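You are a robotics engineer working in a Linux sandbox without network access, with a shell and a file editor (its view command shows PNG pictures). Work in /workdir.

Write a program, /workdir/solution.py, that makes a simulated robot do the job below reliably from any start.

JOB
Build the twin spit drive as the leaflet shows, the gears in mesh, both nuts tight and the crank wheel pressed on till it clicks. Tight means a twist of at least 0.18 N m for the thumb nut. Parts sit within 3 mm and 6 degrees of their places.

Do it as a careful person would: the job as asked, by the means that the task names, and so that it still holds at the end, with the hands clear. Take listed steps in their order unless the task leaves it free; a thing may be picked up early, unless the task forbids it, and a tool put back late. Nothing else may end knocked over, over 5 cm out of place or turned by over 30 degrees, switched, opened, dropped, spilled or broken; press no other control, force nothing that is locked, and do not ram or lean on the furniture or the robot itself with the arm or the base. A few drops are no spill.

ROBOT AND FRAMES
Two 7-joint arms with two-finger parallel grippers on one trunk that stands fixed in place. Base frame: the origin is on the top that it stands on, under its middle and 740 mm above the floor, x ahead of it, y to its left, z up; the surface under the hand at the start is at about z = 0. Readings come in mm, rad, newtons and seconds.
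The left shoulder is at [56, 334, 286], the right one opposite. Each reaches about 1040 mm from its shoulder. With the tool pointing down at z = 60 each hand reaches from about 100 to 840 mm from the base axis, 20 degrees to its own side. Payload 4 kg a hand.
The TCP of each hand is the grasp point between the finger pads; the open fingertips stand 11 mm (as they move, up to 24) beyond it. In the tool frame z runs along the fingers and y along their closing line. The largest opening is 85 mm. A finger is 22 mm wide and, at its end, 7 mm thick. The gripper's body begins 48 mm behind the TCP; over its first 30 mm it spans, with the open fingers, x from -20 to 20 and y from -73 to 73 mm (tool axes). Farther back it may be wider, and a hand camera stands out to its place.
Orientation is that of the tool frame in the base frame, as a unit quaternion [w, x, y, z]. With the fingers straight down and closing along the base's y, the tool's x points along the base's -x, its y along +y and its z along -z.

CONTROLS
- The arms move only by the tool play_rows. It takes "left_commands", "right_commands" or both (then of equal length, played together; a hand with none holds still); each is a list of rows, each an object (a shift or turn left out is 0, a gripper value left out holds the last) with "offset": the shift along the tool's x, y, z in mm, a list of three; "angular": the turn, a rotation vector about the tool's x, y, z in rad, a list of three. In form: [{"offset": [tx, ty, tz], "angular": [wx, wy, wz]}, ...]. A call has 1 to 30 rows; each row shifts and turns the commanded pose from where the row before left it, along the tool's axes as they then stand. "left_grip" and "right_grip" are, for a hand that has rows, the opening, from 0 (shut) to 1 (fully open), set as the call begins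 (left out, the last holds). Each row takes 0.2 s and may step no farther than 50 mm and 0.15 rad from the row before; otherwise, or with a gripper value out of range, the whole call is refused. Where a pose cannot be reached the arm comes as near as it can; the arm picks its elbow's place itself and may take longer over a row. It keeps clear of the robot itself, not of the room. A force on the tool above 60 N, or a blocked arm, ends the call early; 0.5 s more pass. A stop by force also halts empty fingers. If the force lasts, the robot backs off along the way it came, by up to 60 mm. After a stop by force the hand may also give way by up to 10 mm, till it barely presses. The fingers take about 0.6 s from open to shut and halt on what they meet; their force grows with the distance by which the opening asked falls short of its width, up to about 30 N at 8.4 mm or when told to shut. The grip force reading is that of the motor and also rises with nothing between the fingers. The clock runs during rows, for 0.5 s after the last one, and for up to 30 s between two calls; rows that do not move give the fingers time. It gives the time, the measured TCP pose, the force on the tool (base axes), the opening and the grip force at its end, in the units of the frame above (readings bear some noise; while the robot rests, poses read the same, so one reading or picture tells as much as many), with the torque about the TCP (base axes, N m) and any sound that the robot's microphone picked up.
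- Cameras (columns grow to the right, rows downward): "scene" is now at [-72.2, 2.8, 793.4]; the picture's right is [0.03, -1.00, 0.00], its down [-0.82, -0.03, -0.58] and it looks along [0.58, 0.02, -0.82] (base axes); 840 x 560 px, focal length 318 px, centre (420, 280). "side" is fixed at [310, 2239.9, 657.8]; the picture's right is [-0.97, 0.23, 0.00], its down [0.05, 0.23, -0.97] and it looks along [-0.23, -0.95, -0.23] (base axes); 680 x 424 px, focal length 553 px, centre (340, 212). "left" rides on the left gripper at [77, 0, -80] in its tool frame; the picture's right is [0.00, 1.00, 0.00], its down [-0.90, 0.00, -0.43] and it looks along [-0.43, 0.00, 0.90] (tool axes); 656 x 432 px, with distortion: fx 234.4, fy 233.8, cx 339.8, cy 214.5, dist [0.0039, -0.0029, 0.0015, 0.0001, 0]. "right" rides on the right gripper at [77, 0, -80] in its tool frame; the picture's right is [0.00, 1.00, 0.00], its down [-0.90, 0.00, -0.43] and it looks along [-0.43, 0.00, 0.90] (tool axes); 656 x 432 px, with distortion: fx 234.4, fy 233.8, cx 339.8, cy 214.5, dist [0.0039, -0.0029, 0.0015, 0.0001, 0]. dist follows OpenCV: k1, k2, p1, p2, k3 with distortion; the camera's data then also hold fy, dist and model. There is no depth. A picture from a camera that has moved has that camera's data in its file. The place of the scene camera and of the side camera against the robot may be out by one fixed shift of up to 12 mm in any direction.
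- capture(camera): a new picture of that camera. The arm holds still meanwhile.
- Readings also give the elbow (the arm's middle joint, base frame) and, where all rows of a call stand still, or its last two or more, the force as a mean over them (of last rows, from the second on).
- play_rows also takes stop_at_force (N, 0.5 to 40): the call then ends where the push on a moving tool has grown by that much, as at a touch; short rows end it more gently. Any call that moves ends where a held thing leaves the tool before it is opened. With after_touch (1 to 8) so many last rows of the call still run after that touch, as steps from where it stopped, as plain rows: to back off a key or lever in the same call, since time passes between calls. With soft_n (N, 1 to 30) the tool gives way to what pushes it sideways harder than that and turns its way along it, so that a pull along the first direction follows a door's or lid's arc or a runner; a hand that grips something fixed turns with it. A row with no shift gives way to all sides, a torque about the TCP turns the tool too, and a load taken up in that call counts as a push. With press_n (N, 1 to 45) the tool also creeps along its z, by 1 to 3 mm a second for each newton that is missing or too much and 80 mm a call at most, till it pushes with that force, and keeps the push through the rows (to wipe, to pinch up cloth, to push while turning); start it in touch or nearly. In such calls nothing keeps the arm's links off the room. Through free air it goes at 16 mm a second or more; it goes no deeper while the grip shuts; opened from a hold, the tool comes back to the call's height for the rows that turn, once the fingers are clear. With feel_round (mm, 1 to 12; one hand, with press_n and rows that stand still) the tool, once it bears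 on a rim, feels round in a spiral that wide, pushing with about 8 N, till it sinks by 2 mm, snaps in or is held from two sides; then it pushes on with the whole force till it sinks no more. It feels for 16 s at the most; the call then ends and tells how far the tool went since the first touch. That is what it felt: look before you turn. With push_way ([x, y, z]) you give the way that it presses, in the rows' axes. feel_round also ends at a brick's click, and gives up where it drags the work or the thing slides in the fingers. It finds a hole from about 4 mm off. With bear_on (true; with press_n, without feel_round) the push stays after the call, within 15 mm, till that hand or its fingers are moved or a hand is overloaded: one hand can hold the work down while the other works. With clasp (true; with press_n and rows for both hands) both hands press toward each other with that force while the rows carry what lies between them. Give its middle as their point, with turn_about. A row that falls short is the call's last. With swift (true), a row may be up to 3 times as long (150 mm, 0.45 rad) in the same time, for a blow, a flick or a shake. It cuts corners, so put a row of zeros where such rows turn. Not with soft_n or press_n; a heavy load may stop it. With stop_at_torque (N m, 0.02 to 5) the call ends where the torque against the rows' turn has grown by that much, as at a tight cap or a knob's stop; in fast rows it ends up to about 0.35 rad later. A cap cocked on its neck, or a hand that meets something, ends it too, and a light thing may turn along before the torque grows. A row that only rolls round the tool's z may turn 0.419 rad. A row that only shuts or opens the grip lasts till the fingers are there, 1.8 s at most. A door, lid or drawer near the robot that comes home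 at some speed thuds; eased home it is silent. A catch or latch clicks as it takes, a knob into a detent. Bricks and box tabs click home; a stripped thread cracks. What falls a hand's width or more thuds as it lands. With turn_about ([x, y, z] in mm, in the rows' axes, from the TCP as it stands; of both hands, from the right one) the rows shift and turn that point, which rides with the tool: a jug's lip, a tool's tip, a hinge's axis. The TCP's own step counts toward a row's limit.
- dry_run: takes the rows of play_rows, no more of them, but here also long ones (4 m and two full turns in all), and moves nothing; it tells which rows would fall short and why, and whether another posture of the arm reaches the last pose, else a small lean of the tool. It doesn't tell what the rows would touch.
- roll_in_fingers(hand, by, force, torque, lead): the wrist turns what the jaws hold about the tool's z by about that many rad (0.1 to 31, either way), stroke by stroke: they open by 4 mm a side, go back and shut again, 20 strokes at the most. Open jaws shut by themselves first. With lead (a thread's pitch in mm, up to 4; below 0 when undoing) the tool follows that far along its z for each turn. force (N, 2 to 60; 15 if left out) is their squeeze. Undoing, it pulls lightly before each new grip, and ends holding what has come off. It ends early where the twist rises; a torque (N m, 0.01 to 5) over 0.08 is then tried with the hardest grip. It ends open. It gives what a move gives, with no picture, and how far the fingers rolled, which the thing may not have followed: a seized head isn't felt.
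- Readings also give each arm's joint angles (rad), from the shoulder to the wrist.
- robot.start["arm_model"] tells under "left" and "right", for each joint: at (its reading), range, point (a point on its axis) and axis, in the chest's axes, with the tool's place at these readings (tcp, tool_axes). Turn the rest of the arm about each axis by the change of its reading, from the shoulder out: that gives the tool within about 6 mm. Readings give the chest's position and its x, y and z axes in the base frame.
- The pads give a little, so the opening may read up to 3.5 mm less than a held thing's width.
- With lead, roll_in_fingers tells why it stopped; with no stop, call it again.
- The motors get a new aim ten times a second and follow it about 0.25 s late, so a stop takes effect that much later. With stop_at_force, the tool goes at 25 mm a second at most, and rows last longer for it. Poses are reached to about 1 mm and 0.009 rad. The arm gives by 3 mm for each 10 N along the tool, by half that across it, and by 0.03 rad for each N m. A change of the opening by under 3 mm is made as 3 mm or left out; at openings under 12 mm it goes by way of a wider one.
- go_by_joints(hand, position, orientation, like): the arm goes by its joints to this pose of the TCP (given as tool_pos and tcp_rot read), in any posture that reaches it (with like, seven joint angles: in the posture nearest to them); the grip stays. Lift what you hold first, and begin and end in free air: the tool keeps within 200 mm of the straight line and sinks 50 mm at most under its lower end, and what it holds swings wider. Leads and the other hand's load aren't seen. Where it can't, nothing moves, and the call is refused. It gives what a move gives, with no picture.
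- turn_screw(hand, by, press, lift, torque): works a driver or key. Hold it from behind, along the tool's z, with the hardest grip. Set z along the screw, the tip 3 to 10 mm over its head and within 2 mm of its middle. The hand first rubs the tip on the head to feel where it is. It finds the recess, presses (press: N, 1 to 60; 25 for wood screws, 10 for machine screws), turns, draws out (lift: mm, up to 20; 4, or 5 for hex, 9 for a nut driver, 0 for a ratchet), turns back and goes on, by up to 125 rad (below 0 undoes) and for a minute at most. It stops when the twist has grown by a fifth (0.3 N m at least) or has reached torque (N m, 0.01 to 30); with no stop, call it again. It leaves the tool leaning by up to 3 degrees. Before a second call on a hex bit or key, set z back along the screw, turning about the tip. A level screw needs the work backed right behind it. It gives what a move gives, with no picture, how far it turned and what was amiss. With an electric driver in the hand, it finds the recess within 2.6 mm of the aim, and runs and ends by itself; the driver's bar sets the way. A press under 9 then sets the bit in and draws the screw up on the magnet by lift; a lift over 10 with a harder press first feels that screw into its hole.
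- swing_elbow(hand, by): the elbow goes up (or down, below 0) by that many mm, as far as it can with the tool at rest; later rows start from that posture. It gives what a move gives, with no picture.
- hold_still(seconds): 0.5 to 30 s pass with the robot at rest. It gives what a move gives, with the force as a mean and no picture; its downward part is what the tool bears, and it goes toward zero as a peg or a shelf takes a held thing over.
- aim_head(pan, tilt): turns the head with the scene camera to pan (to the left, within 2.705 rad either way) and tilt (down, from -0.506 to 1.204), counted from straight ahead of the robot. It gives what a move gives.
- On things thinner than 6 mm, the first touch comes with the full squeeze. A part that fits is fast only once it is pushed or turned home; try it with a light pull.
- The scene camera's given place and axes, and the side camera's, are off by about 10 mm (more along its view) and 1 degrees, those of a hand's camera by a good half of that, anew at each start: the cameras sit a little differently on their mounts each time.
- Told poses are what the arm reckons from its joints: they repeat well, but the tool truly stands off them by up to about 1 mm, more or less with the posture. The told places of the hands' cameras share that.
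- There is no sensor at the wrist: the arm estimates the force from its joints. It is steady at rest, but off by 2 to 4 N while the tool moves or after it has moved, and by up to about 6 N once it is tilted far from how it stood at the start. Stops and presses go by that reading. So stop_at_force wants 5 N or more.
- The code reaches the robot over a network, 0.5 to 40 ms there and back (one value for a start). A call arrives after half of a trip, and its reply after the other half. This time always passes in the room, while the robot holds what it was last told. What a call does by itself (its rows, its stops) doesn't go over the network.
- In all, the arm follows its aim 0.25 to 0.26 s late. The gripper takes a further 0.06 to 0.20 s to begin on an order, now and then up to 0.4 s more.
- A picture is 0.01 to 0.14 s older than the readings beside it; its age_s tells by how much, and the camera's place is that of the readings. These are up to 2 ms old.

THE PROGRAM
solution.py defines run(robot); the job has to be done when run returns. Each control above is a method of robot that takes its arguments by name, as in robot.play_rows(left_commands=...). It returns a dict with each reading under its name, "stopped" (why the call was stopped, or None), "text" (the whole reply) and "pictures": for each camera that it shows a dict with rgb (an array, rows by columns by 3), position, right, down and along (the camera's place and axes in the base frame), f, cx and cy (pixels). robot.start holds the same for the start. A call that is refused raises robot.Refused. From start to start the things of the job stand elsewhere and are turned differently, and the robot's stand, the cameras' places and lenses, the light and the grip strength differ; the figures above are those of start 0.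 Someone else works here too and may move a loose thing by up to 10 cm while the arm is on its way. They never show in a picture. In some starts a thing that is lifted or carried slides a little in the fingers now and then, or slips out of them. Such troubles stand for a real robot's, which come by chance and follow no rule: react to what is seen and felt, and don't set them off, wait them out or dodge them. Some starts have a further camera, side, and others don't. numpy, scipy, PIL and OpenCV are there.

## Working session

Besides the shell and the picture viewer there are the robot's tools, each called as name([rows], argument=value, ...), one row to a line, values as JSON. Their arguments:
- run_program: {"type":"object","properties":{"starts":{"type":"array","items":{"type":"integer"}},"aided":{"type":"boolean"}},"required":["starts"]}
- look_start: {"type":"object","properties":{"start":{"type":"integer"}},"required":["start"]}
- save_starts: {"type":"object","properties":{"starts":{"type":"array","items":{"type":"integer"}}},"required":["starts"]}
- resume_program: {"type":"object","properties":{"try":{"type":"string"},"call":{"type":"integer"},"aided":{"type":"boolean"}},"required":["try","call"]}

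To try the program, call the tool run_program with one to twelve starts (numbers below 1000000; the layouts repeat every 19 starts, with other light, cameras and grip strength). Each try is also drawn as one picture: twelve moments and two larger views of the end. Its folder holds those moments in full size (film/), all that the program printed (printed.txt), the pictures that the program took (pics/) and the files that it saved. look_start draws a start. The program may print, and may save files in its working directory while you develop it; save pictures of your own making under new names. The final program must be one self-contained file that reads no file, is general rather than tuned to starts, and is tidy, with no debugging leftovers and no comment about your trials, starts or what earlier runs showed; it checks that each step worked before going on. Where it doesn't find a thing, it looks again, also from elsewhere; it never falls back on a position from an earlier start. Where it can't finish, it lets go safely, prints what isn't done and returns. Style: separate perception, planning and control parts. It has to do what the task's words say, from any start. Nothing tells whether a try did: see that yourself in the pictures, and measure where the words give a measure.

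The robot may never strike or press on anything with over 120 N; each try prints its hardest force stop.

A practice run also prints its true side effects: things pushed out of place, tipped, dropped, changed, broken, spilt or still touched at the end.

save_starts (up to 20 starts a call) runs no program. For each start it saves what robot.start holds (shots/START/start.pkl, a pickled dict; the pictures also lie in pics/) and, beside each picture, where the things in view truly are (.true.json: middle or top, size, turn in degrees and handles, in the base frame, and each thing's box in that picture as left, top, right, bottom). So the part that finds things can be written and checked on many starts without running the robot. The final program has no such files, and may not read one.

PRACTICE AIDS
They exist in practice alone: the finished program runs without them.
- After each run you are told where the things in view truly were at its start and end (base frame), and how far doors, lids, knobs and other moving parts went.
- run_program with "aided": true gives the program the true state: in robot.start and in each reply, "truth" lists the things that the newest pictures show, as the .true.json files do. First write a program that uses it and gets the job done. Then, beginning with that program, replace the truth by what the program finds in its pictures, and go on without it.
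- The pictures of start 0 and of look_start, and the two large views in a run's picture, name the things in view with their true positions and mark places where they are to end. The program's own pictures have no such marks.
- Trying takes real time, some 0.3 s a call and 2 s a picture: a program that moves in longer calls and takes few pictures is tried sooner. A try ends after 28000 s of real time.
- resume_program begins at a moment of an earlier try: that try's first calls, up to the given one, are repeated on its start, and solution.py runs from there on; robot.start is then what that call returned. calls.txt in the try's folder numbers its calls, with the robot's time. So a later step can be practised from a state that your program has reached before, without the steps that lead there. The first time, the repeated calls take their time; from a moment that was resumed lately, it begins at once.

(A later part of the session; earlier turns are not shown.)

```bash
cd /workdir; cat src/00_head.py src/10_geometry.py src/20_camera.py src/22_things.py
```

```text
"""Builds the twin spit drive: gears, sleeves, bridge, thumb nuts and crank wheel, in the leaflet's order.

The file has five parts: geometry, perception, planning, control and the job itself.
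Lengths are in mm, angles in rad, forces in N; places are in the robot's base frame.
"""
import copy
import functools
import itertools
from dataclasses import dataclass, field

import cv2
import numpy as np
from scipy.sparse.csgraph import dijkstra
from scipy.spatial.distance import cdist
from scipy.spatial.transform import Rotation

HANDS = ("left", "right")
X, Y, Z = np.eye(3)


# ======================================================================================
# Geometry
# ======================================================================================

def unit(v):
    v = np.asarray(v, float)
    return v / np.maximum(norm(v), 1e-12)[..., None]


def norm(v):
    return np.sqrt(np.einsum("...i,...i", v, v))


def wrap(angle, period=2 * np.pi):
    """The angle nearest to zero that equals the given one up to whole periods."""
    return (angle + period / 2) % period - period / 2


def turn(vector):
    """Rotation matrix of a rotation vector."""
    return Rotation.from_rotvec(np.array(vector, float)).as_matrix()


def turn_vector(matrix):
    return Rotation.from_matrix(matrix).as_rotvec()


def turn_onto(a, b):
    """The smallest rotation that takes direction a to direction b."""
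    a, b = unit(a), unit(b)
    axis = np.cross(a, b)
    if norm(axis) < 1e-9:
        return np.eye(3) if a @ b > 0 else turn(np.pi * unit(np.cross(a, [0.6, 0.8, 0.01])))
    return turn(unit(axis) * np.arctan2(norm(axis), a @ b))


def heading(angle):
    return np.stack([np.cos(angle), np.sin(angle), np.zeros_like(angle, float)], -1)


def azimuth(v):
    return np.arctan2(v[..., 1], v[..., 0])


class Pose:
    """A rigid frame: its origin p and its axes as the columns of R."""

    def __init__(self, p=(0.0, 0.0, 0.0), R=None):
        self.p = np.array(p, float)
        self.R = np.eye(3) if R is None else np.array(R, float)

    def __matmul__(self, other):
        return Pose(self(other.p), self.R @ other.R)

    def __call__(self, points):
        return np.asarray(points, float) @ self.R.T + self.p

    def local(self, points):
        return (np.asarray(points, float) - self.p) @ self.R

    def inverse(self):
        return Pose(-self.p @ self.R, self.R.T)

    def shifted(self, by):
        return Pose(self.p + by, self.R)

    def raised(self, by):
        return self.shifted(Z * by)

    def at_height(self, z):
        return self.raised(z - self.p[2])

    def nudged(self, step):
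        """Shifted by step[:3] and turned by step[3:], both along its own axes."""
        return self @ Pose(step[:3], turn(step[3:6]))

    def spun(self, angle):
        return Pose(self.p, self.R @ turn(Z * angle))

    def spun_like(self, other, period=0.0):
        """Spun by whole periods, or by any angle if there is none, as near as can be to another frame's turn."""
        angle = azimuth((self.R.T @ turn_onto(other.axis, self.axis) @ other.R)[:, 0])
        return self.spun(angle - (wrap(angle, period) if period else 0.0))

    def towards(self, other, share):
        return Pose(self.p + share * (other.p - self.p), self.R @ turn(share * turn_vector(self.R.T @ other.R)))

    def gap(self, other):
        """Distance and angle to another frame."""
        return norm(other.p - self.p), norm(turn_vector(self.R.T @ other.R))

    @property
    def axis(self):
        return self.R[:, 2]

    @property
    def tilt(self):
        return float(np.arccos(np.clip(self.R[2, 2], -1, 1)))

    @property
    def yaw(self):
        return float(azimuth(self.R[:, 0]))


def pointing_down(yaw, pitch=0.0):
    """Tool axes for fingers that point down. The camera sits opposite to the yaw's direction;
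    a positive pitch leans the hand away from the camera, which lifts the camera."""
    return turn(Z * yaw) @ turn(Y * pitch) @ np.diag([-1.0, 1.0, -1.0])


# ======================================================================================
# Perception: cameras and the fitting of shapes to edges
# ======================================================================================

FULL_OPENING = 85.0
CAMERA_MOUNT = Pose([77, 0, -80], turn(Y * -0.4451) @ turn(Z * np.pi / 2))


def fingertip(opening):
    """How far the fingertips stand beyond the TCP: they swing on links as they close."""
    return 57.15 * np.sqrt(1 - (opening / 114.3 - 0.103) ** 2) - 32.85


def finger_boxes(opening):
    """Pads, finger links and knuckles as boxes (low corner, high corner) in the tool frame."""
    half, tip = opening / 2, fingertip(opening)
    one = [((-11, half, tip - 38), (11, half + 7.5, tip)),
           ((-8, half + 7, tip - 38), (8, half + 10, tip - 17)),
           ((-14, half + 2, tip - 70), (14, half + 22, tip - 36)),
           ((-20, max(0.0, half - 18), -60), (20, half + 33, tip - 52))]
    return one + [((lo[0], -hi[1], lo[2]), (hi[0], -lo[1], hi[2])) for lo, hi in one]


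def box_corners(low, high):
    return np.array(np.meshgrid(*zip(low, high)), float).reshape(3, -1).T


class Lens:
    """How a camera truly sits against its told place, and how it renders the table's wood."""

    def __init__(self):
        self.error = np.zeros(6)
        self.calibrated = False
        self.woods = []

    def learn_wood(self, rgb):
        r, g, b = np.moveaxis(rgb[::4, ::4].astype(float) + 1, 2, 0)
        warm = (r > 150) & (g / r > 0.72) & (g / r < 0.97) & (b / g > 0.55) & (b / g < 0.82)
        if warm.any():
            self.woods.append(rgb[::4, ::4][warm & (g >= np.percentile(g[warm], 40))])

    @property
    def wood(self):
        return np.median(np.concatenate(self.woods + [[[225, 195, 145]]]), 0).astype(np.float32)


class View:
    """One picture with its camera's data. A hand's picture knows the opening of its fingers."""

    def __init__(self, picture, lens, opening=None):
        self.rgb = np.ascontiguousarray(picture["rgb"])
        self.told = Pose(picture["position"], np.column_stack([picture[k] for k in ("right", "down", "along")]))
        self.focal = np.array([picture["f"], picture.get("fy", picture["f"])])
        self.middle = np.array([picture["cx"], picture["cy"]])
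        self.dist = np.array(picture.get("dist", np.zeros(5)), float)
        self.lens, self.opening, self.screens = lens, opening, []
        self._cache = {}
        if len(lens.woods) < 5:
            lens.learn_wood(self.rgb)

    def _kept(self, key, make):
        if key not in self._cache:
            self._cache[key] = make()
        return self._cache[key]

    @property
    def pose(self):
        return self._kept(("pose", self.lens.error.tobytes()), lambda: self.told.nudged(self.lens.error))

    @property
    def tool(self):
        return self.told @ CAMERA_MOUNT.inverse()

    def project(self, points, pose=None):
        seen = (pose or self.pose).local(points)
        depth = np.maximum(seen[..., 2], 1.0)
        x, y = np.clip(seen[..., 0] / depth, -3, 3), np.clip(seen[..., 1] / depth, -3, 3)
        k1, k2, p1, p2, k3 = self.dist
        r2 = np.minimum(x * x + y * y, 3.2)
        gain = 1 + r2 * (k1 + r2 * (k2 + r2 * k3))
        bent = [x * gain + 2 * p1 * x * y + p2 * (r2 + 2 * x * x), y * gain + p1 * (r2 + 2 * y * y) + 2 * p2 * x * y]
        return np.where(seen[..., 2:] > 1, np.stack(bent, -1) * self.focal + self.middle, -1e3)

    def scale(self, point):
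        """Pixels for a millimetre at that point."""
        return self.focal[0] / max(self.pose.local(point)[2], 1.0)

    @property
    def clear(self):
        """1 for each pixel that neither the hand's own fingers nor the screens cover."""
        return self._kept(("clear", self.lens.calibrated, self.lens.error.tobytes()), self._find_clear)

    def _find_clear(self):
        boxes = [] if self.opening is None else finger_boxes(self.opening) + [((-24, -45, -60), (24, 45, -44))]
        covered = self.cover([self.tool(box_corners(*box)) for box in boxes] + self.screens, 2 if self.lens.calibrated else 12)
        covered[[0, 1, -2, -1]] = covered[:, [0, 1, -2, -1]] = 1
        return 1 - covered

    def shows(self, points):
        return sample(self.clear, self.project(points), cv2.INTER_NEAREST) > 0

    @property
    def slopes(self):
        """Colour gradients along the rows and the columns, raised where the picture is dark."""
        return self._kept("slopes", lambda: self._find_slopes(0.7))

    @property
    def grain(self):
        """The broad edges: the products xx, xy and yy of the blurred gradients, scaled to at most 1."""
        def products():
            dx, dy = self._find_slopes(1.2)
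            tensor = cv2.GaussianBlur(np.dstack([(dx * dx).sum(2), (dx * dy).sum(2), (dy * dy).sum(2)]), (0, 0), 0.8)
            return tensor / (tensor[..., :1] + tensor[..., 2:] + 5.0 ** 2)
        return self._kept("grain", products)

    def _find_slopes(self, blur):
        smooth = cv2.GaussianBlur(self.rgb.astype(np.float32), (0, 0), blur)
        gain = 10 / np.sqrt(cv2.GaussianBlur(smooth.max(2), (0, 0), 6) + 12)[..., None]
        return [cv2.Scharr(smooth, cv2.CV_32F, *order) / 32 * gain for order in ((1, 0), (0, 1))]

    @property
    def colours(self):
        """For each named colour, how well each pixel suits it, from 0 to 1."""
        return self._kept("colours", lambda: name_colours(self.rgb, self.lens.wood))

    def cover(self, solids, grow=0):
        """1 for each pixel that one of these convex sets of points covers."""
        covered = np.zeros(self.rgb.shape[:2], np.uint8)
        for corners in solids:
            ahead = corners[self.pose.local(corners)[:, 2] > 5]
            if len(ahead) > 2:
                cv2.fillConvexPoly(covered, cv2.convexHull(np.round(self.project(ahead)).astype(np.int32)), 1)
        return cv2.dilate(covered, np.ones((2 * grow + 1,) * 2, np.uint8))

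    def without_fingers(self):
        """The same view with the fingers treated as part of the scene."""
        twin = copy.copy(self)
        twin.opening, twin._cache = None, {"slopes": self.slopes}
        return twin

    def behind(self, things):
        """The same view with what these things cover left out."""
        twin = copy.copy(self)
        twin.screens, twin._cache = [solid for thing in things for solid in thing.solids], {"slopes": self.slopes}
        return twin

    def would_show(self, tool, points):
        """Which points this hand's camera would see with the tool elsewhere."""
        return self.shows(self.tool(tool.local(points)))

    def tinted(self, colour):
        """The same view with nothing in it but the patches of one colour."""
        twin = copy.copy(self)
        twin.rgb = cv2.GaussianBlur(np.dstack([self.colours[colour] * 120] * 3), (0, 0), 1.0)
        twin._cache = {}
        return twin


def ramp(value, zero, one):
    return np.clip((value - zero) / (one - zero), 0, 1)


def name_colours(rgb, wood):
    """Colours are judged against the table's wood, which takes out the light and the camera's cast."""
    smooth = cv2.GaussianBlur(rgb.astype(np.float32), (0, 0), 0.8)
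    logs = np.log((smooth + 6) / (wood + 6))
    glare = ramp(smooth[..., 1], wood[1], 250)
    red = (logs[..., 0] - logs[..., 1]) * (1 - glare)
    blue = logs[..., 2] - logs[..., 1] - 0.08 * glare
    light = np.exp(logs.max(2))
    lit = ramp(light, 0.1, 0.2)
    grey = ramp(blue - 0.3 * red, 0.06, 0.13) * ramp(blue - red, 0.85, 0.65) * ramp(np.abs(red + 0.03), 0.27, 0.18)
    return {
        "blue": ramp(blue, 0.3, 0.42) * ramp(red, -0.2, -0.32) * ramp(light, 0.2, 0.4),
        "green": ramp(red, -0.16, -0.26) * ramp(blue + 0.35 * red, 0.18, 0.08) * ramp(blue, -0.5, -0.3) * lit,
        "red": ramp(red, 0.3, 0.45) * ramp(blue + 0.4 * red, -0.1, 0.1) * lit,
        "yellow": ramp(blue + ramp(light, 0.7, 0.25) * 0.45, -0.25, -0.5) * ramp(red, 0.42, 0.3) * lit,
        "white": grey * ramp(light, 0.45, 0.7),
        "black": np.maximum(ramp(light, 0.36, 0.2), grey * ramp(light, 0.9, 0.7)),
        "wood": (ramp(np.abs(red), 0.2, 0.12) * ramp(blue - 0.3 * red, 0.13, 0.06) * ramp(blue, -0.55, -0.35)
                 * ramp(light, 0.3, 0.5))}


def sample(image, pixels, how=cv2.INTER_LINEAR):
    """The image's values at these pixels, zero outside it."""
    flat = np.asarray(pixels, np.float32).reshape(-1, 2)
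    padded = np.concatenate([flat, np.zeros((-len(flat) % 256 or 256, 2), np.float32)]).reshape(-1, 256, 2)
    values = cv2.remap(image, padded, None, how).reshape(-1, *image.shape[2:])[:len(flat)]
    return values.reshape(pixels.shape[:-1] + image.shape[2:])


# ======================================================================================
# Perception: the things of the job
# ======================================================================================

PLATE_TOP, PIN_TOP, STUD_TOP, SHAFT_TOP, BOARD_TOP = 15.0, 36.6, 60.0, 65.0, 10.0
DRIVE_PIN = (0.0, -4.0)
SPIT_PINS = ((78.6, -4.0), (-78.6, -4.0))
IDLER_PINS = ((39.3, 20.0), (-39.3, 20.0))
STUDS = ((124.0, -4.0), (-124.0, -4.0))


def toothed_disc(count, root, tip):
    flank = np.column_stack([np.linspace(root + 0.6, tip - 0.3, 4), [2.2, 2.15, 1.7, 0.7]])
    gap = root * heading(2 * np.pi / count * np.array([0.4, 0.6]))[:, :2]
    tooth = np.concatenate([flank * [1, -1], [[tip, 0]], flank[::-1], gap])
    outline = [tooth @ turn(Z * 2 * np.pi * k / count)[:2, :2].T for k in range(count)]
    return Prism(np.concatenate(outline), 0.5, 9.3, fine=True)


def bore(radius, height, centre=(0, 0)):
    return Prism.round(radius, 0, height, centre=centre, hole=True)


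def post(radius, low, high, centre):
    """A small upright of which only the top shows clearly."""
    return Prism.round(radius, low, high, centre=centre, ends="high", fine=True)


def unseen(prism):
    prism.ends, prism.fine = "", True
    return prism


@dataclass(eq=False)
class Kind:
    """A kind of thing: its shape, its look, and how the fingers take it."""
    name: str
    shape: Shape
    colours: dict = field(default_factory=dict)     # what each colour within its outline counts for
    count: int = 1
    period: float = 0.0                             # the turn after which it looks the same; 0 if it is round
    width: float = 0.0                              # across the place where it is gripped
    grip_top: float = 0.0                           # where that place ends
    grip_levels: tuple = ()                         # how far down the fingertips may reach on it, best first
    reversible: bool = False                        # whether it is the same upside down

    @property
    def height(self):
        return self.shape.corners[:, 2].max()

    @property
    def radius(self):
        return norm(self.shape.corners[:, :2]).max()

    @property
    def flip(self):
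        return Pose(Z * self.height, turn(X * np.pi))

    @property
    def teeth(self):
        return round(2 * np.pi / self.period) if 0 < self.period < 1 else 0

    def rough(self):
        """Its shape without teeth and knobs, which is the same all round."""
        return Shape(*[Prism.round(p.radii.mean(), p.low, p.high, hole=p.hole, ends=p.ends, fine=p.fine, spacing=3)
                       for p in self.shape.prisms if not p.centre.any()])

    @property
    def body(self):
        """The middle of its widest piece."""
        return Z * (self.shape.solids[0].low + self.shape.solids[0].high) / 2

    def suits(self, view):
        """How well each pixel of a view suits its colours."""
        return np.minimum(sum(share * view.colours[name] for name, share in self.colours.items()), 1)


PLATE_OUTLINE = Shape(Prism.block(289.0, 103.6, 6.0, 13.2, fine=True))
PLATE = Kind("plate", Shape(
    *PLATE_OUTLINE.prisms, unseen(Prism.block(285, 99.6, 0, PLATE_TOP - 0.5)),
    post(9.0, 13, 14.8, DRIVE_PIN),
    *[post(2.35, 13, PIN_TOP, pin) for pin in (DRIVE_PIN, *SPIT_PINS, *IDLER_PINS)],
    *[unseen(Prism.round(4.0, 13, PIN_TOP - 4, centre=pin)) for pin in (DRIVE_PIN, *SPIT_PINS, *IDLER_PINS)],
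    *[post(3.0, 13, STUD_TOP, stud) for stud in STUDS],
    *[unseen(Prism.round(4.0, 13, STUD_TOP - 1.5, centre=stud)) for stud in STUDS],
    *[post(3.2, 13, 15.0, (x, y)) for x in (-134.3, 134.3) for y in (-42, 42)]))
GEAR_BOARD = Kind("gear board", Shape(
    Prism.block(262, 190, 0, 8.8, fine=True, ends="high"), unseen(Prism.block(259, 187, 0, BOARD_TOP)),
    *[post(2.6, 8, 18, peg) for peg in ((-45.5, 49), (45.5, 49), (-92, -50), (0, -50), (92, -50))]))
BRIDGE_BOARD = Kind("bridge board", Shape(
    Prism.block(270, 190, 0, 8.8, fine=True, ends="high"), unseen(Prism.block(267, 187, 0, BOARD_TOP)),
    *[post(2.6, 8, 18, peg) for peg in ((-87.3, -5), (-33.3, -5), (-87.3, -56.7), (-33.3, -56.7), (45, -34.3))],
    *[Prism.block(10, 56, 8, 20, spacing=3, centre=(x, 58), fine=True, ends="high") for x in (-101, 101)]))

RED = {"red": 1}
GOLD = {"yellow": 1, "wood": 0.7}
BRASS = {"yellow": 1, "wood": 0.7, "white": 0.5}
DARK = {"black": 1, "white": 0.5}
PALE = {"white": 1, "wood": 0.8}
DRIVE_GEAR = Kind("drive gear", Shape(
    toothed_disc(16, 23.7, 30.6), Prism.round(11, 9.3, 36.2), Prism.round(5, 36.2, 46.5, ends=""),
    post(3.4, 46, 49.6, (0, 0))),
    RED, 1, np.pi / 8, 22.0, 36, (13, 18, 23))
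SPIT_GEAR = Kind("spit gear", Shape(
    toothed_disc(16, 23.7, 30.8), Prism.round(11, 9.3, 39.2), bore(4.25, 40.7)),
    PALE, 2, np.pi / 8, 22.0, 39, (13, 18, 23))
IDLER = Kind("idler gear", Shape(
    toothed_disc(10, 13.3, 20.3), Prism.round(8.4, 9.3, 22.7), bore(4.25, 24.2)),
    GOLD, 2, np.pi / 5, 17.2, 23, (11.8, 14))
SLEEVE = Kind("spacer sleeve", Shape(Prism.round(8.85, 0, 25), bore(5.3, 25)), DARK, 2, 0.0, 18.0, 25, (7, 11, 3), True)
BRIDGE = Kind("bearing bridge", Shape(
    Prism.block(276.6, 42.3, 0, 8, fine=True, ends="high"),
    *[bore(11.85, 8, (x, 0)) for x in (-78.6, 0, 78.6)], *[bore(4.67, 8, (x, 0)) for x in (-124, 124)]),
    PALE, 1, np.pi, 42.3, 8, (-4, -1.5), True)
NUT = Kind("thumb nut", Shape(Prism.round(13.7, 4, 14), Prism.round(7.5, 0, 4, ends="low"), bore(4.05, 14)),
           BRASS, 2, 0.0, 27.6, 14, (4, 2.5, 6))
CRANK = Kind("crank wheel", Shape(
    Prism.round(25.8, 0, 12.3, lobes=14, depth=1.3, fine=True), bore(5.0, 12.3),
    Prism.round(5.8, 12.3, 32.5, centre=(17, 0))),
    DARK, 1, 2 * np.pi, 51.9, 12.3, (2.5, 4.5))
BOARD_PARTS = {GEAR_BOARD: (DRIVE_GEAR, SPIT_GEAR, IDLER), BRIDGE_BOARD: (BRIDGE, CRANK, NUT, SLEEVE)}

LEAFLET_SHEET = np.array([[-210, -96.5, 0], [210, -96.5, 0], [210, 56.5, 265], [-210, 56.5, 265]])


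def pad_edges(opening, outline_only):
    """The edges of both finger pads that the hand's camera sees, in the tool frame."""
    edges = [((11, 6.95, -12), (11, 6.95, -4)), ((-10.35, 0, -34), (-10.35, 0, -6)),
             ((-6, 0, 0), (6, 0, 0)), ((10.5, 1.5, -2.1), (10.5, 6, -2.1))]
    if not outline_only:
        edges += [((11, 1.92, -35), (11, 1.92, -5)), ((11, 2, -37), (11, 6, -37)), ((-8, 0, -37.4), (8, 0, -37.4))]
    edges = np.array(edges) + [0, opening / 2, fingertip(opening)]
    return Wires(np.concatenate([edges, edges * [1, -1, 1]]))


@dataclass(eq=False)
class Thing:
    kind: Kind
    pose: Pose
    fitted: bool = False

    @property
    def centre(self):
        return self.pose(self.kind.body)

    @property
    def corners(self):
        return self.pose(self.kind.shape.corners)

    @property
    def solids(self):
        return [self.pose(prism.corners()) for prism in self.kind.shape.solids]

    def distance(self, points):
        return self.kind.shape.distance(self.pose.local(points))

    def righted(self):
        """The part as it stands after falling back onto its foot, unless it leans too far for that."""
        pivot, R = self.corners[self.corners[:, 2].argmin()], turn_onto(self.pose.axis, Z)
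        pose = Pose(pivot + R @ (self.pose.p - pivot), R @ self.pose.R).at_height(pivot[2])
        return Thing(self.kind, pose if self.pose.tilt < 1.0 else self.pose)


def leaflet_distance(pose, points):
    """A lower bound of the distance from the leaflet and its stand."""
    x, y, z = np.moveaxis(pose.local(points), -1, 0)
    front = np.max([0.5 * z - 0.866 * (y + 96.5), z - 265, 0.989 * (y - 96.5) + 0.149 * z,
                    0.707 * (z + y - 321.5), 0.87 * (z - 265) - 0.5 * (y - 56.5)], 0)
    return np.where(front > 0, np.hypot(front, np.maximum(np.abs(x) - 210, 0)), np.maximum(front, np.abs(x) - 210))
```

```bash
cd /workdir; cat src/21_fit.py src/23_overview.py
```

```text
class Prism:
    """A star-shaped outline drawn up from one height to another, or a hole of that shape."""

    def __init__(self, outline, low, high, centre=(0, 0), hole=False, ends="low high", fine=False, square=False):
        """ends: which rims show as edges. fine: its side lines don't. square: the outline is a rectangle."""
        self.outline = np.array(outline, float)
        self.low, self.high, self.centre = low, high, np.array(centre, float)
        self.hole, self.ends, self.fine, self.square = hole, ends, fine, square
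        self.tangents = unit(np.roll(self.outline, -1, 0) - np.roll(self.outline, 1, 0))
        self.normals = self.tangents[:, ::-1] * [1, -1]
        self.angles, self.radii = azimuth(self.outline), norm(self.outline)

    @classmethod
    def round(cls, radius, low, high, lobes=0, depth=0.0, spacing=1.5, **more):
        angles = np.linspace(0, 2 * np.pi, 4 * lobes or int(max(6.3 * radius, 30) / spacing), endpoint=False)
        radii = radius - depth * (1 - np.cos(lobes * angles)) / 2
        return cls(heading(angles)[:, :2] * radii[:, None], low, high, **more)

    @classmethod
    def block(cls, length, width, low, high, spacing=5, **more):
        corners = np.array([[1, -1], [1, 1], [-1, 1], [-1, -1], [1, -1]]) * [length / 2, width / 2]
        sides = [np.linspace(a, b, int(norm(b - a) / spacing) + 1, endpoint=False) for a, b in zip(corners, corners[1:])]
        return cls(np.concatenate(sides), low, high, square=True, **more)

    def distance(self, points):
        """Signed distance from the box or the cylinder round the prism."""
        flat = points[..., :2] - self.centre
        wide = np.abs(flat) - self.outline.max(0) if self.square else norm(flat)[..., None] - self.radii.max()
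        beyond = np.concatenate([wide, np.abs(points[..., 2:] - (self.low + self.high) / 2) - (self.high - self.low) / 2], -1)
        return norm(np.maximum(beyond, 0)) + np.minimum(beyond.max(-1), 0)

    def holds(self, points, slack=0.0):
        inside = self.distance(points) < slack
        if not self.square:
            flat = points[inside][:, :2] - self.centre
            inside[inside] = norm(flat) < np.interp(azimuth(flat), self.angles, self.radii, period=2 * np.pi) + slack
        return inside

    def corners(self):
        flat = self.outline + self.centre
        return np.concatenate([np.column_stack([flat, np.full(len(flat), z)]) for z in (self.low, self.high)])

    def edges(self, eye):
        """Points and directions of the rims and side lines that face an eye."""
        flat = self.outline + self.centre
        facing = ((eye[:2] - flat) * self.normals).sum(1) > 0
        points, tangents = [np.zeros((0, 3))], [np.zeros((0, 3))]
        for end, z, open_to_eye in (("low", self.low, eye[2] < self.low), ("high", self.high, eye[2] > self.high)):
            keep = (facing & (not self.hole)) | open_to_eye
            if end in self.ends:
                points.append(np.column_stack([flat[keep], np.full(keep.sum(), z)]))
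                tangents.append(np.column_stack([self.tangents[keep], np.zeros(keep.sum())]))
        if not self.hole and not self.fine:
            heights = np.arange(self.low + 1.5, self.high - 1, 1.5)
            for i in np.flatnonzero(facing != np.roll(facing, 1)):
                points.append(np.column_stack([np.tile((flat[i] + flat[i - 1]) / 2, (len(heights), 1)), heights]))
                tangents.append(np.tile(Z, (len(heights), 1)))
        return np.concatenate(points), np.concatenate(tangents)


class Shape:
    """A thing made of prisms, in its own frame with z up from its foot."""

    def __init__(self, *prisms):
        self.prisms = prisms
        self.solids, self.holes = [p for p in prisms if not p.hole], [p for p in prisms if p.hole]
        self.corners = np.concatenate([p.corners() for p in self.solids])

    def distance(self, points):
        return np.min([p.distance(points) for p in self.solids], 0)

    def holds(self, points, slack=0.0):
        inside = np.any([p.holds(points, slack) for p in self.solids], 0)
        for hole in self.holes:
            inside &= ~hole.holds(points, -slack)
        return inside

    def edges(self, eye):
        points, tangents = (np.concatenate(a) for a in zip(*(p.edges(eye) for p in self.prisms)))
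        sight = points[:, None] + unit(eye - points)[:, None] * np.geomspace(1.5, 70, 18)[:, None]
        free = ~self.holds(sight, -0.3).any(1)
        return points[free], tangents[free]


class Wires:
    """Straight edges that are always in view."""

    def __init__(self, segments):
        lines = [np.linspace(a, b, int(norm(b - a)) + 1) for a, b in np.array(segments, float)]
        self.points = np.concatenate(lines)
        self.tangents = np.concatenate([np.tile(unit(line[1] - line[0]), (len(line), 1)) for line in lines])

    def edges(self, _eye):
        return self.points, self.tangents


@dataclass
class Matches:
    """Points of a shape, with the edges that one view shows near them."""
    view: View
    points: np.ndarray
    pixels: np.ndarray
    normals: np.ndarray
    weights: np.ndarray

    def misses(self, pose, camera=None):
        return ((self.view.project(pose(self.points), camera) - self.pixels) * self.normals).sum(1)


def drawn_edges(view, shape, pose):
    """The points of a shape's edges that a view should show, with their pixels and the ways along and across."""
    points, tangents = shape.edges(pose.local(view.pose.p))
    keep = view.shows(pose(points))
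    points, tangents = points[keep], tangents[keep]
    pixels = view.project(pose(points))
    along = unit(view.project(pose(points + 0.2 * tangents)) - pixels)
    return points, pixels, along, along[:, ::-1] * [1, -1]


def match_edges(view, shape, pose, reach):
    """Searches across each visible edge of the shape, up to reach pixels, for an edge in the picture."""
    points, pixels, along, normals = drawn_edges(view, shape, pose)
    steps = np.arange(-reach - 0.5, reach + 0.6, 0.5)
    line = pixels[:, None] + steps[:, None] * normals[:, None]
    dx, dy = (sample(slope, line, cv2.INTER_CUBIC) for slope in view.slopes)
    across, lengthwise = (norm(dx * d[:, :1, None] + dy * d[:, 1:, None]) for d in (normals, along))
    strength = np.maximum(across - lengthwise, 0)[:, 1:-1]
    peak = (across[:, 1:-1] >= across[:, 2:]) & (across[:, 1:-1] > across[:, :-2])
    best = np.argmax(peak * np.sqrt(strength) * np.exp(-(steps[1:-1] / reach) ** 2), 1)
    rows = np.arange(len(points))
    before, at, after = (across[rows, best + k] for k in range(3))
    offset = steps[best + 1] + 0.25 * (before - after) / np.minimum(before - 2 * at + after, -1e-6)
    strength = (peak * strength)[rows, best]
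    weights = strength ** 2 / (strength ** 2 + 4.0 ** 2)
    return Matches(view, points, pixels + np.clip(offset, -reach, reach)[:, None] * normals, normals, weights)


def descend(residuals, start, weights, tolerance, prior, rounds=3):
    """Robust Gauss-Newton steps; prior gives residuals that are never discounted."""
    x = np.array(start, float)
    for _ in range(rounds):
        r, p = residuals(x), prior(x)
        tries = x + 1e-4 * np.eye(len(x))
        J = np.column_stack([residuals(t) - r for t in tries]) / 1e-4
        K = np.column_stack([prior(t) - p for t in tries]) / 1e-4
        w = weights / (1 + (r / tolerance) ** 2) ** 2
        H = J.T @ (J * w[:, None]) + K.T @ K + 1e-6 * np.eye(len(x))
        x -= np.linalg.solve(H, J.T @ (w * r) + K.T @ p)
    return x


def agreement(matches, pose, tolerance=1.0):
    """The share of a shape's visible edges that the pictures bear out."""
    values = [m.weights * np.exp(-(m.misses(pose) / tolerance) ** 2) for m in matches]
    return float(np.concatenate(values).sum() / max(sum(map(len, values)), 25))


def fit_shape(views, shape, pose, give, reaches=(3, 3, 2, 2), about=None):
    """Moves a shape onto its edges in the views. give: how far it may shift along and turn about the axes
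    of a frame, which is its own unless one is given. Returns the pose and its agreement."""
    about, give = about or pose, np.array(give, float)
    free, within = np.eye(6)[give > 0], about.inverse() @ pose
    step = np.zeros(len(free))
    for reach in reaches:
        matches = [match_edges(v, shape, pose, reach) for v in views]

        def misses(x):
            moved = about.nudged(x @ free) @ within
            return np.concatenate([m.misses(moved) for m in matches])

        step = descend(misses, step, np.concatenate([m.weights for m in matches]), 0.6 * reach,
                       lambda x: x / give[give > 0], rounds=2)
        pose = about.nudged(step @ free) @ within
    return pose, agreement(matches, pose)


# ======================================================================================
# Perception: the lay of the table, and the hand cameras' true places
# ======================================================================================

class TopMap:
    """A grid on a level plane, onto which pictures are laid."""

    def __init__(self, low, high, cell, z):
        self.cell = cell
        xs, ys = (np.arange(a, b, cell) for a, b in zip(low, high))
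        self.points = np.stack(np.meshgrid(xs, ys, [z], indexing="ij"), -1)[:, :, 0].astype(float)

    def within(self, points):
        """1 for each cell inside the outline of the points."""
        cells = np.round((points - self.points[0, 0])[:, 1::-1] / self.cell).astype(np.int32)
        return cv2.fillConvexPoly(np.zeros(self.points.shape[:2], np.uint8), cv2.convexHull(cells), 1)

    def blend(self, views, paint):
        """The mean of paint(view) over the views, trusting the nearer ones more; 0 where none looks."""
        total, trust = np.zeros(self.points.shape[:2], np.float32), 1e-3
        for view in views:
            pixels = view.project(self.points)
            weight = sample(view.clear, pixels, cv2.INTER_NEAREST) * (400 / norm(self.points - view.pose.p)) ** 3
            total, trust = total + weight * sample(paint(view), pixels), trust + weight
        return (total / trust).astype(np.float32)

    def rectangles(self, inside, outside, size, count):
        """The best places of a rectangle by the mean of one map within it and of another just round it."""
        reach = int(np.hypot(*size) / 2 / self.cell) + 8
        offsets = np.stack(np.meshgrid(*[np.arange(-reach, reach + 1) * self.cell] * 2, indexing="ij"), -1)
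        yaws, scores = np.radians(np.arange(0, 180, 4)), []
        for yaw in yaws:
            beyond = (np.abs(offsets @ turn(Z * yaw)[:2, :2]) - np.array(size) / 2).max(-1)
            parts = zip((inside, outside), (beyond < 0, (beyond > 0) & (beyond < 22)), (0.7, 0.3))
            scores.append(sum(cv2.filter2D(layer, -1, (share * mask / mask.sum()).astype(np.float32),
                                           borderType=cv2.BORDER_CONSTANT) for layer, mask, share in parts))
        best, turned, found = np.max(scores, 0), np.argmax(scores, 0), []
        for _ in range(count):
            at = np.unravel_index(best.argmax(), best.shape)
            found.append((Pose(self.points[at] * [1, 1, 0], turn(Z * yaws[turned[at]])), float(best[at])))
            best[norm(self.points - self.points[at]) < 200] = -1
        return found


def table_map(z):
    return TopMap((-250, -850), (1150, 850), 5, z)


def spot_plate(views):
    """The rough place of the green plate, up to half a turn, or None."""
    grid = table_map(13)
    green, wood, white = (grid.blend(views, lambda v: v.colours[name]) for name in ("green", "wood", "white"))
    pose, score = grid.rectangles(green - wood, wood - green - white, (289, 104), 1)[0]
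    return pose if score > 0.45 else None


def spot_boards(views):
    """The rough places of the blue boards, up to half a turn."""
    grid = table_map(9)
    blue, wood = (grid.blend(views, lambda v: v.colours[name]) for name in ("blue", "wood"))
    return [pose for pose, score in grid.rectangles(blue - wood, wood - blue, (266, 190), 2) if score > 0.3]


def spot_leaflet(views, plate):
    """The leaflet's place by where paper shows and where it ends, or None."""
    across, up = (a.ravel() for a in np.meshgrid(np.linspace(-0.07, 1.07, 25), np.linspace(-0.12, 1.0, 15)))
    corner, right, _, top = LEAFLET_SHEET
    points = corner + across[:, None] * (right - corner) + up[:, None] * (top - corner)
    on_sheet = (across > 0) & (across < 1) & (up > 0)
    points[:, 2] = np.abs(points[:, 2]) * (up > 0)
    layers = []
    for view in views:
        c = view.colours
        paper = cv2.GaussianBlur(c["white"] - np.maximum(c["wood"], c["blue"]), (0, 0), 2) * view.clear
        layers.append((view, np.minimum(paper, 0.5 * np.abs(paper)).astype(np.float32)))

    def score(places):
        x, y, yaw = (a[:, None] for a in places.T)
        flat = np.stack([x + np.cos(yaw) * points[:, 0] - np.sin(yaw) * points[:, 1],
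                         y + np.sin(yaw) * points[:, 0] + np.cos(yaw) * points[:, 1], 0 * x + points[:, 2]], -1)
        values = sum(sample(paper, view.project(flat)) * min(1, 600 / norm(view.pose.p - plate.p)) ** 2
                     for view, paper in layers)
        return values[:, on_sheet].sum(1) - 0.5 * values[:, ~on_sheet].sum(1)

    bearing, far, skew = (a.ravel() for a in np.meshgrid(
        np.radians(np.arange(0, 360, 8)), np.arange(180, 480, 40), np.radians(np.arange(-60, 61, 12))))
    places = np.column_stack([(plate.p + far[:, None] * heading(bearing))[:, :2], bearing - np.pi / 2 + skew])
    steps = np.stack(np.meshgrid(*[[-1, 0, 1]] * 3), -1).reshape(-1, 3)
    for size in (20, 20, 10, 10, 5, 5, 2.5, 2.5):
        best = places[np.argsort(-score(places))[:4]]
        places = np.unique((best[:, None] + steps * [size, size, size / 200]).reshape(-1, 3), axis=0)
    scores = score(places)
    x, y, yaw = places[scores.argmax()]
    return Pose([x, y, 0], turn(Z * yaw)) if scores.max() > 0.2 * on_sheet.sum() else None


def better_half_turn(views, shape, pose, give, **more):
    return max((fit_shape(views, shape, pose.spun(a), give, **more) for a in (0, np.pi)), key=lambda fit: fit[1])


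def read_board(views, pose):
    """Which board lies near a rough place, and how, by its outline and its pegs."""
    pose = min(spot_boards(views) + [pose.shifted(60 * Z)], key=lambda spot: norm(spot.p - pose.p)).at_height(0)
    fits = []
    for kind in BOARD_PARTS:
        outline, pegs = Shape(kind.shape.prisms[0]), Shape(*kind.shape.prisms[2:7])
        placed_at, _ = fit_shape([v.tinted("blue") for v in views], outline, pose, [20, 20, 0, 0, 0, 0.2], (14, 8, 4))
        placed_at, _ = fit_shape(views, outline, placed_at, [2, 2, 0, 0, 0, 0.02], (3, 2))
        for way in (placed_at, placed_at.spun(np.pi)):
            fits.append((agreement([match_edges(v, pegs, way, 2) for v in views], way, 1.5), Thing(kind, way)))
    return max(fits, key=lambda fit: fit[0])[1]


def calibrate(views, plate):
    """Finds how a hand's camera truly sits from its views of the bare plate and of its own open fingers.
    Returns the plate's pose and how well the views bear it out."""
    lens, spread = views[0].lens, np.array([30, 30, 0.2, 10, 10, 15, 0.02, 0.02, 0.02])
    lens.calibrated, lens.error = False, np.zeros(6)
    bare = [v.without_fingers() for v in views]
    stages = [([v.tinted("green") for v in views], PLATE_OUTLINE, [v.tinted("black") for v in bare], (28, 18, 12, 7, 4)),
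              (views, PLATE.shape, bare, (3, 2, 2, 2))]
    for plate_views, shape, pad_views, reaches in stages:
        if shape is PLATE.shape:
            lens.calibrated = True
            plate, _ = better_half_turn(views, shape, plate, [1, 1, 0, 0, 0, 0.01], reaches=(3, 2))
        for reach in reaches:
            matches = [match_edges(v, shape, plate, reach) for v in plate_views]
            pads = [match_edges(twin, pad_edges(v.opening, not lens.calibrated), v.tool, reach)
                    for v, twin in zip(views, pad_views)]

            def misses(x):
                moved = plate.shifted([x[0], x[1], 0]).spun(x[2])
                return np.concatenate([m.misses(moved, m.view.told.nudged(x[3:])) for m in matches]
                                      + [m.misses(m.view.tool, m.view.told.nudged(x[3:])) for m in pads])

            weights = np.concatenate([m.weights for m in matches + pads])
            x = descend(misses, np.r_[0, 0, 0, lens.error], weights, 0.5 * reach, lambda x: x / spread)
            plate, lens.error = plate.shifted([x[0], x[1], 0]).spun(x[2]), x[3:]
    return plate, min(agreement(matches, plate), agreement(pads[:1], views[0].tool))
```

```bash
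cd /workdir; cat src/30_table.py
```

```text
# ======================================================================================
# Perception: finding and following the loose parts
# ======================================================================================

CLUTTER_TOP = 70.0      # nothing loose on the table but the leaflet stands higher
LIKELY = 0.17           # the least likeness at which a part counts as found
STILL_THERE = 0.1       # the least at which it counts as seen where it is expected


class Heights:
    """How high the things on the table stand, for each square millimetre. Away from them, clutter is assumed."""
    CORNER, SIZE = np.array([-400, -1000]), (1700, 2000)

    def __init__(self, things, leaflet, work_area):
        self.top, self.grown = np.full(self.SIZE, LEAFLET_SHEET[2, 2], np.float32), {}
        if leaflet is None:
            return
        self.top[:] = CLUTTER_TOP
        steps = [leaflet(box_corners(front - [10, 10, 0], [220, 106, front[2] + 10]))
                 for front in np.linspace(LEAFLET_SHEET[0], LEAFLET_SHEET[3], 28)]
        solids = [work_area * [1, 1, 0]] + steps + [solid for thing in things for solid in thing.solids]
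        for corners in sorted(solids, key=lambda c: c[:, 2].max()):
            outline = np.round((corners[:, :2] - self.CORNER)[:, ::-1] * 16).astype(np.int32)
            cv2.fillConvexPoly(self.top, cv2.convexHull(outline), float(corners[:, 2].max()), shift=4)

    def under(self, points, margin):
        """The greatest height within a margin round each point."""
        if margin not in self.grown:
            disc = cv2.getStructuringElement(cv2.MORPH_ELLIPSE, (2 * margin + 1,) * 2)
            self.grown[margin] = cv2.dilate(self.top, disc)
        cells = np.clip(np.round(points[..., :2] - self.CORNER).astype(int), 0, np.array(self.SIZE) - 1)
        return self.grown[margin][cells[..., 0], cells[..., 1]]

    def room(self, points, margin):
        """How far each set of points stays above the things."""
        return (points[..., 2] - self.under(points, margin)).min(-1)


def leans(*tilts):
    """Rotations that tip the z axis by these many degrees to all sides."""
    return [turn(heading(side) * np.radians(tilt)) for tilt in tilts
            for side in np.linspace(0, 2 * np.pi, 1 + int(25 * np.sin(np.radians(tilt))), endpoint=False)]


def grid_points(xs, ys, zs):
    return np.stack(np.meshgrid(xs, ys, zs), -1).reshape(-1, 3).astype(float)


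def rough_poses(views, tints, kind, poses, shifts):
    """Each pose with the shift at which a part's broad edges and its colour suit the views best; the best first."""
    found, shape = [], kind.rough if kind is CRANK else kind.shape
    for pose in poses:
        middle, score = pose(kind.body), np.zeros(len(shifts))
        for view, tint in zip(views, tints):
            _, pixels, _, normals = drawn_edges(view, shape, pose)
            pixels, (nx, ny) = pixels[::1 + len(pixels) // 90], normals[::1 + len(pixels) // 90].T
            moves = (view.project(middle + shifts) - view.project(middle))[:, None]
            weights = np.column_stack([nx * nx - 0.5 * ny * ny, 3 * nx * ny, ny * ny - 0.5 * nx * nx])
            score += np.einsum("spc,pc", sample(view.grain, pixels + moves), weights) / max(len(pixels), 30)
            inner = view.project(pose(0.85 * kind.rough.corners[::3] + 0.15 * kind.body))
            score += 0.5 * sample(tint, inner + moves).mean(1)
        found.append((score.max(), pose.shifted(shifts[score.argmax()])))
    return [pose for _, pose in sorted(found, key=lambda entry: -entry[0])]


def best_spin(views, kind, pose):
    """The turn about its own axis at which a part's teeth or its knob suit the views best."""
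    spins = np.arange(0, kind.period, min(kind.period / 6, 0.15)) if kind.period and kind is not BRIDGE else [0.0]
    return max((pose.spun(wrap(spin, kind.period or 1)) for spin in spins),
               key=lambda p: agreement([match_edges(v, kind.shape, p, 3) for v in views], p, 2.0))


def likeness(views, tints, thing):
    """How well the views bear a part out: the agreement of its edges times how its colours fill its outline."""
    inner, outer = [], []
    for view, tint in zip(views, tints):
        body, near, far = (view.cover(thing.solids, round(mm * view.scale(thing.centre))) & view.clear for mm in (0, 2, 6))
        inner.append(tint[body > 0])
        outer.append(tint[far > near])
    inner, outer = (np.concatenate(values).sum() / max(sum(map(len, values)), 1) for values in (inner, outer))
    return agreement([match_edges(v, thing.kind.shape, thing.pose, 2) for v in views], thing.pose) * max(inner - outer, 0)


class Table:
    """What is known to stand on the table."""

    def __init__(self):
        self.plate, self.leaflet, self.boards, self.parts = None, None, [], []
        self.last_known = {}

    @property
    def things(self):
        return [self.plate] * (self.plate is not None) + self.boards + self.parts

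    def loose(self, kind):
        return [part for part in self.parts if part.kind is kind and not part.fitted]

    def on_spot(self, kind, place):
        """The parts of a kind that stand at a place, or over it."""
        return [part for part in self.parts if part.kind is kind and norm((part.pose.p - place)[:2]) < 12]

    def missing(self, kind):
        return kind.count - sum(part.kind is kind for part in self.parts)

    def spot(self, views):
        """Notes the rough places of the plate, the boards and the leaflet. Returns whether all were seen."""
        plate = spot_plate(views)
        self.boards = [Thing(BRIDGE_BOARD, pose) for pose in spot_boards(views)]
        if plate:
            self.plate, self.leaflet = Thing(PLATE, plate), spot_leaflet(views, plate)
        return self.leaflet is not None and len(self.boards) == 2

    def forget(self, part):
        self.parts.remove(part)
        self.last_known[part.kind] = part.centre

    def heights(self, without=None):
        area = [thing.corners[::4] + 100 * heading(a) for thing in self.things for a in np.arange(8) * np.pi / 4]
        return Heights([thing for thing in self.things if thing is not without], self.leaflet,
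                       np.concatenate(area + [np.zeros((0, 3))]))

    def floors(self, kind, centre, ignore=None):
        """The heights of the level faces that a part near there may rest on."""
        tops = [0.0]
        for thing in self.things:
            for prism in thing.kind.shape.solids if thing is not ignore and thing.pose.tilt < 0.05 else ():
                top = thing.pose(Z * prism.high)[2]
                if prism.radii.max() > 15 and prism.distance(thing.pose.local([*centre[:2], top])) < kind.radius:
                    tops.append(top)
        return [top for top in sorted(tops) if not any(0 < other - top < 2.5 for other in tops)]

    def tint(self, view, kind, ignore=None):
        """How much each pixel looks like that kind of part, rather than like what is known to be there."""
        colours = view.colours
        blue, green = (view.cover([t.solids[0] for t in things]) for things in (self.boards, [self.plate]))
        ground = np.where(blue, colours["blue"], np.where(green, colours["green"], colours["wood"]))
        suits = kind.suits(view)
        if ignore is None:
            known = [solid for part in self.parts for solid in part.solids] + [self.leaflet(LEAFLET_SHEET)]
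            suits = suits * (1 - view.cover(known, 1))
        return (suits * (1 - ground) * view.clear).astype(np.float32)

    def find(self, views, kind, area, tumbled=False):
        """Adds the missing parts of a kind that the views show within the outline of some points."""
        while self.missing(kind):
            tints = [self.tint(view, kind) for view in views]
            found = [self._identify(views, tints, kind, start, tumbled) for start in self._spot(views, tints, kind, area)]
            before = len(self.parts)
            for score, part in sorted(found, key=lambda entry: -entry[0]):
                if score > LIKELY and self.missing(kind) and all(o.distance(part.centre) > 4 for o in self.parts):
                    self.parts.append(part)
            if len(self.parts) == before:
                return

    def _spot(self, views, tints, kind, area):
        """Rough poses of patches with a part's colours and size."""
        paint = dict(zip(views, tints)).get
        grid = TopMap(area.min(0)[:2], area.max(0)[:2], 4 if kind is BRIDGE else 2, 0)
        ground = Heights(self.things, self.leaflet, area).under(grid.points, 0)
        grid.points[..., 2] = cv2.GaussianBlur(ground, (0, 0), 5) + (20 if kind is BRIDGE else kind.body[2])
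        layer = grid.blend(views, paint) * grid.within(area)
        if kind is BRIDGE:
            return [pose for pose, _ in grid.rectangles(layer, -layer, (276, 42), 1)]
        reach = 1.2 * kind.radius + 8
        away = norm(np.stack(np.meshgrid(*[np.arange(-(reach // 2), reach // 2 + 1) * 2] * 2), -1))
        disc, ring = away < 0.85 * kind.radius, (away > reach - 5) & (away < reach)
        scores, found = cv2.filter2D(layer, -1, (disc / disc.sum() - 0.6 * ring / ring.sum()).astype(np.float32)), []
        while len(found) <= self.missing(kind) and scores.max() > 0.15:
            found.append(Pose(grid.points[np.unravel_index(scores.argmax(), scores.shape)]))
            scores[norm((grid.points - found[-1].p)[..., :2]) < kind.radius + 6] = 0
        return found

    def _identify(self, views, tints, kind, start, tumbled):
        """The part of that kind that suits the views best near a rough pose, with its likeness."""
        views, tints = zip(*[(v, t) for v, t in zip(views, tints) if v.shows(start.p)] or zip(views, tints))
        floors = [grid_points(*[np.arange(-10, 11, 2)] * 2, floor) for floor in self.floors(kind, start.p)]
        spins = np.arange(3) * kind.period / 3 if kind.teeth else (-0.03, 0, 0.03) if kind is BRIDGE else (0,)
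        if kind is BRIDGE:
            tiers = [leans(0), [turn(start.R[:, i] * a) for i, tilts in enumerate(((0.2, 0.4), (0.05, 0.1, 0.16)))
                                for tilt in tilts for a in (tilt, -tilt)]]
        elif kind.reversible:
            tiers = [leans(0), leans(90)] + [leans(20, 40, 60, 75)] * tumbled
        else:
            tiers = [leans(0), leans(11, 22, 34, 46)] + [leans(60, 75, 90, 105, 120, 135, 150, 180)] * tumbled
        best = (-1.0, None)
        for rank, turns in enumerate(tiers):
            poses = [Pose(start.p - R @ kind.body, R @ start.R).spun(spin) for R in turns for spin in spins]
            poses = [pose.raised(-pose(kind.shape.corners)[:, 2].min()) for pose in poses]
            searches = [(np.concatenate(floors), 3)] if rank else [(shifts, 1) for shifts in floors]
            for pose in (p for shifts, count in searches for p in rough_poses(views, tints, kind, poses, shifts)[:count]):
                if kind is CRANK:
                    pose = best_spin(views, kind, fit_shape(views, kind.rough, pose, [2, 2, 1, 0.1, 0.1, 0], (3, 2))[0])
                part = Thing(kind, fit_shape(views, kind.shape, pose, [2, 2, 1, 0.1, 0.1, 0.1])[0])
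                score = likeness(views, tints, part) * (1 if part.pose.tilt < 0.1 else 0.88)
                best = max(best, (score, part), key=lambda entry: entry[0])
            if best[0] > 0.42:
                break
        best[1].pose = self._at_rest(views, best[1])
        return best

    def _at_rest(self, views, part):
        """A part's pose, fitted again as it has to lie: on a level face, and upright or on its side if nearly so."""
        kind, pose, centre = part.kind, part.pose, part.centre
        posed = [axis for axis in (Z, -Z, unit(pose.axis * [1, 1, 0])) if axis @ pose.axis > np.cos(2 / kind.radius ** 0.95)]
        if posed:
            R = turn_onto(pose.axis, posed[0]) @ pose.R
            pose = Pose(centre - R @ kind.body, R)
        lowest = pose(kind.shape.corners)[:, 2].min()
        drop = min((floor - lowest for floor in self.floors(kind, centre, part)), key=abs)
        rests, tilt = abs(drop) < 3.5, 0.0 if posed else 0.05
        return fit_shape(views, kind.shape, pose.raised(drop * rests), [2, 2, 0 if rests else 1.5, tilt, tilt, 0.1],
                         about=Pose(centre))[0]

    def follow(self, view, part):
        """Fits a known loose part to a new view. Returns its likeness, and keeps the old pose if that is poor."""
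        known, tint = part.pose, self.tint(view, part.kind, ignore=part)
        part.pose = rough_poses([view], [tint], part.kind, [known], grid_points(*[np.arange(-4, 5)] * 2, 0))[0]
        if known.tilt > 0.01:
            part.pose = fit_shape([view], part.kind.shape, part.pose, [1, 1, 1, 0.04, 0.04, 0.1])[0]
        part.pose = self._at_rest([view], part)
        score = likeness([view], [tint], part)
        if score < STILL_THERE:
            part.pose = known
        return score

    def follow_plate(self, view, held=()):
        """The plate's pose as a view shows it, which takes out the small error of the arm that holds the camera."""
        pose, score = fit_shape([view.behind(self.parts + list(held))], PLATE.shape, self.plate.pose,
                                [1, 1, 0.7, 0, 0, 0.006], (4, 3, 2, 2))
        return pose if score > 0.2 else self.plate.pose

    def follow_teeth(self, view, held):
        """Brings the turn of the fitted gears up to date."""
        for gear in [part for part in self.parts if part.fitted and part.kind.teeth]:
            views = [view.behind([held] + [part for part in self.parts if part is not gear and part.fitted])]
            start = best_spin(views, gear.kind, gear.pose)
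            pose, score = fit_shape(views, gear.kind.shape, start, [0.7, 0.7, 0, 0, 0, 0.1])
            if score > 0.25:
                gear.pose = gear.pose.spun_like(pose)

    def on_post(self, view, kind, home, highest):
        """The part that a view shows on a pin, stud or shaft, up to some way above its home, and its likeness."""
        tint = self.tint(view, kind, ignore=kind)
        poses = [home.raised(rise) for rise in np.arange(0, highest + 2, 2)]
        parts = [Thing(kind, fit_shape([view], kind.shape, best_spin([view], kind, pose), [0.4, 0.4, 2, 0.02, 0.02, 0.1])[0])
                 for pose in [home] + rough_poses([view], [tint], kind, poses, np.zeros((1, 3)))[:2]]
        return max(((part, likeness([view], [tint], part)) for part in parts), key=lambda entry: entry[1])


def squared_up(kind, held):
    """How a part sits once the pads have closed on it: midway between them and parallel to their faces."""
    level = min(kind.grip_top, max(0.0, held.local([0, 0, fingertip(kind.width) - 5])[2]))
    R = turn_onto(held.axis, held.axis * [1, 0, 1]) @ held.R
    if kind is BRIDGE:
        R = turn_onto(R[:, 1], Y * np.sign(R[1, 1])) @ R
    return Pose(held(Z * level) * [1, 0, 1] - R[:, 2] * level, R)


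def find_in_hand(view, kind, held):
    """Where a part sits in the fingers, starting from where it sat. Returns that with its agreement."""
    tool, tint = view.tool, kind.suits(view).astype(np.float32)
    pivot = Pose([0, 0, fingertip(kind.width) - 6])
    slides = grid_points(np.arange(-8, 9), 0, np.arange(-6, 13)) @ tool.R.T
    swings = [tool @ pivot.nudged([0, 0, 0, 0, angle, 0]) @ pivot.inverse() @ squared_up(kind, held)
              for angle in np.arange(-4, 5) * min(0.1, 4 / kind.radius)]
    give = [2, 0.4, 2, 0.01, min(0.06, 3 / kind.radius), 0.01 if kind is BRIDGE else 0.1 * bool(kind.period)]
    fits = []
    for rank, start in enumerate([swings[4]] + rough_poses([view], [tint], kind, swings, slides)[:2]):
        start = best_spin([view], kind, start) if kind.teeth else start
        axes = np.column_stack([np.cross(tool.R[:, 1], start.axis), tool.R[:, 1], start.axis])
        pose, score = fit_shape([view], kind.shape, start, give, (4, 3, 2, 2), Pose(start(kind.body), axes))
        explained = (score - 0.15) * len(drawn_edges(view, kind.shape, pose)[0])
        slid = norm(pose.spun_like(swings[4])(kind.shape.corners) - swings[4](kind.shape.corners)).max()
        fits.append((explained * np.exp(-(slid / 14) ** 2) * (0.9 if rank else 1.0), tool.inverse() @ pose, score))
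    return max(fits, key=lambda fit: fit[0])[1:]
```

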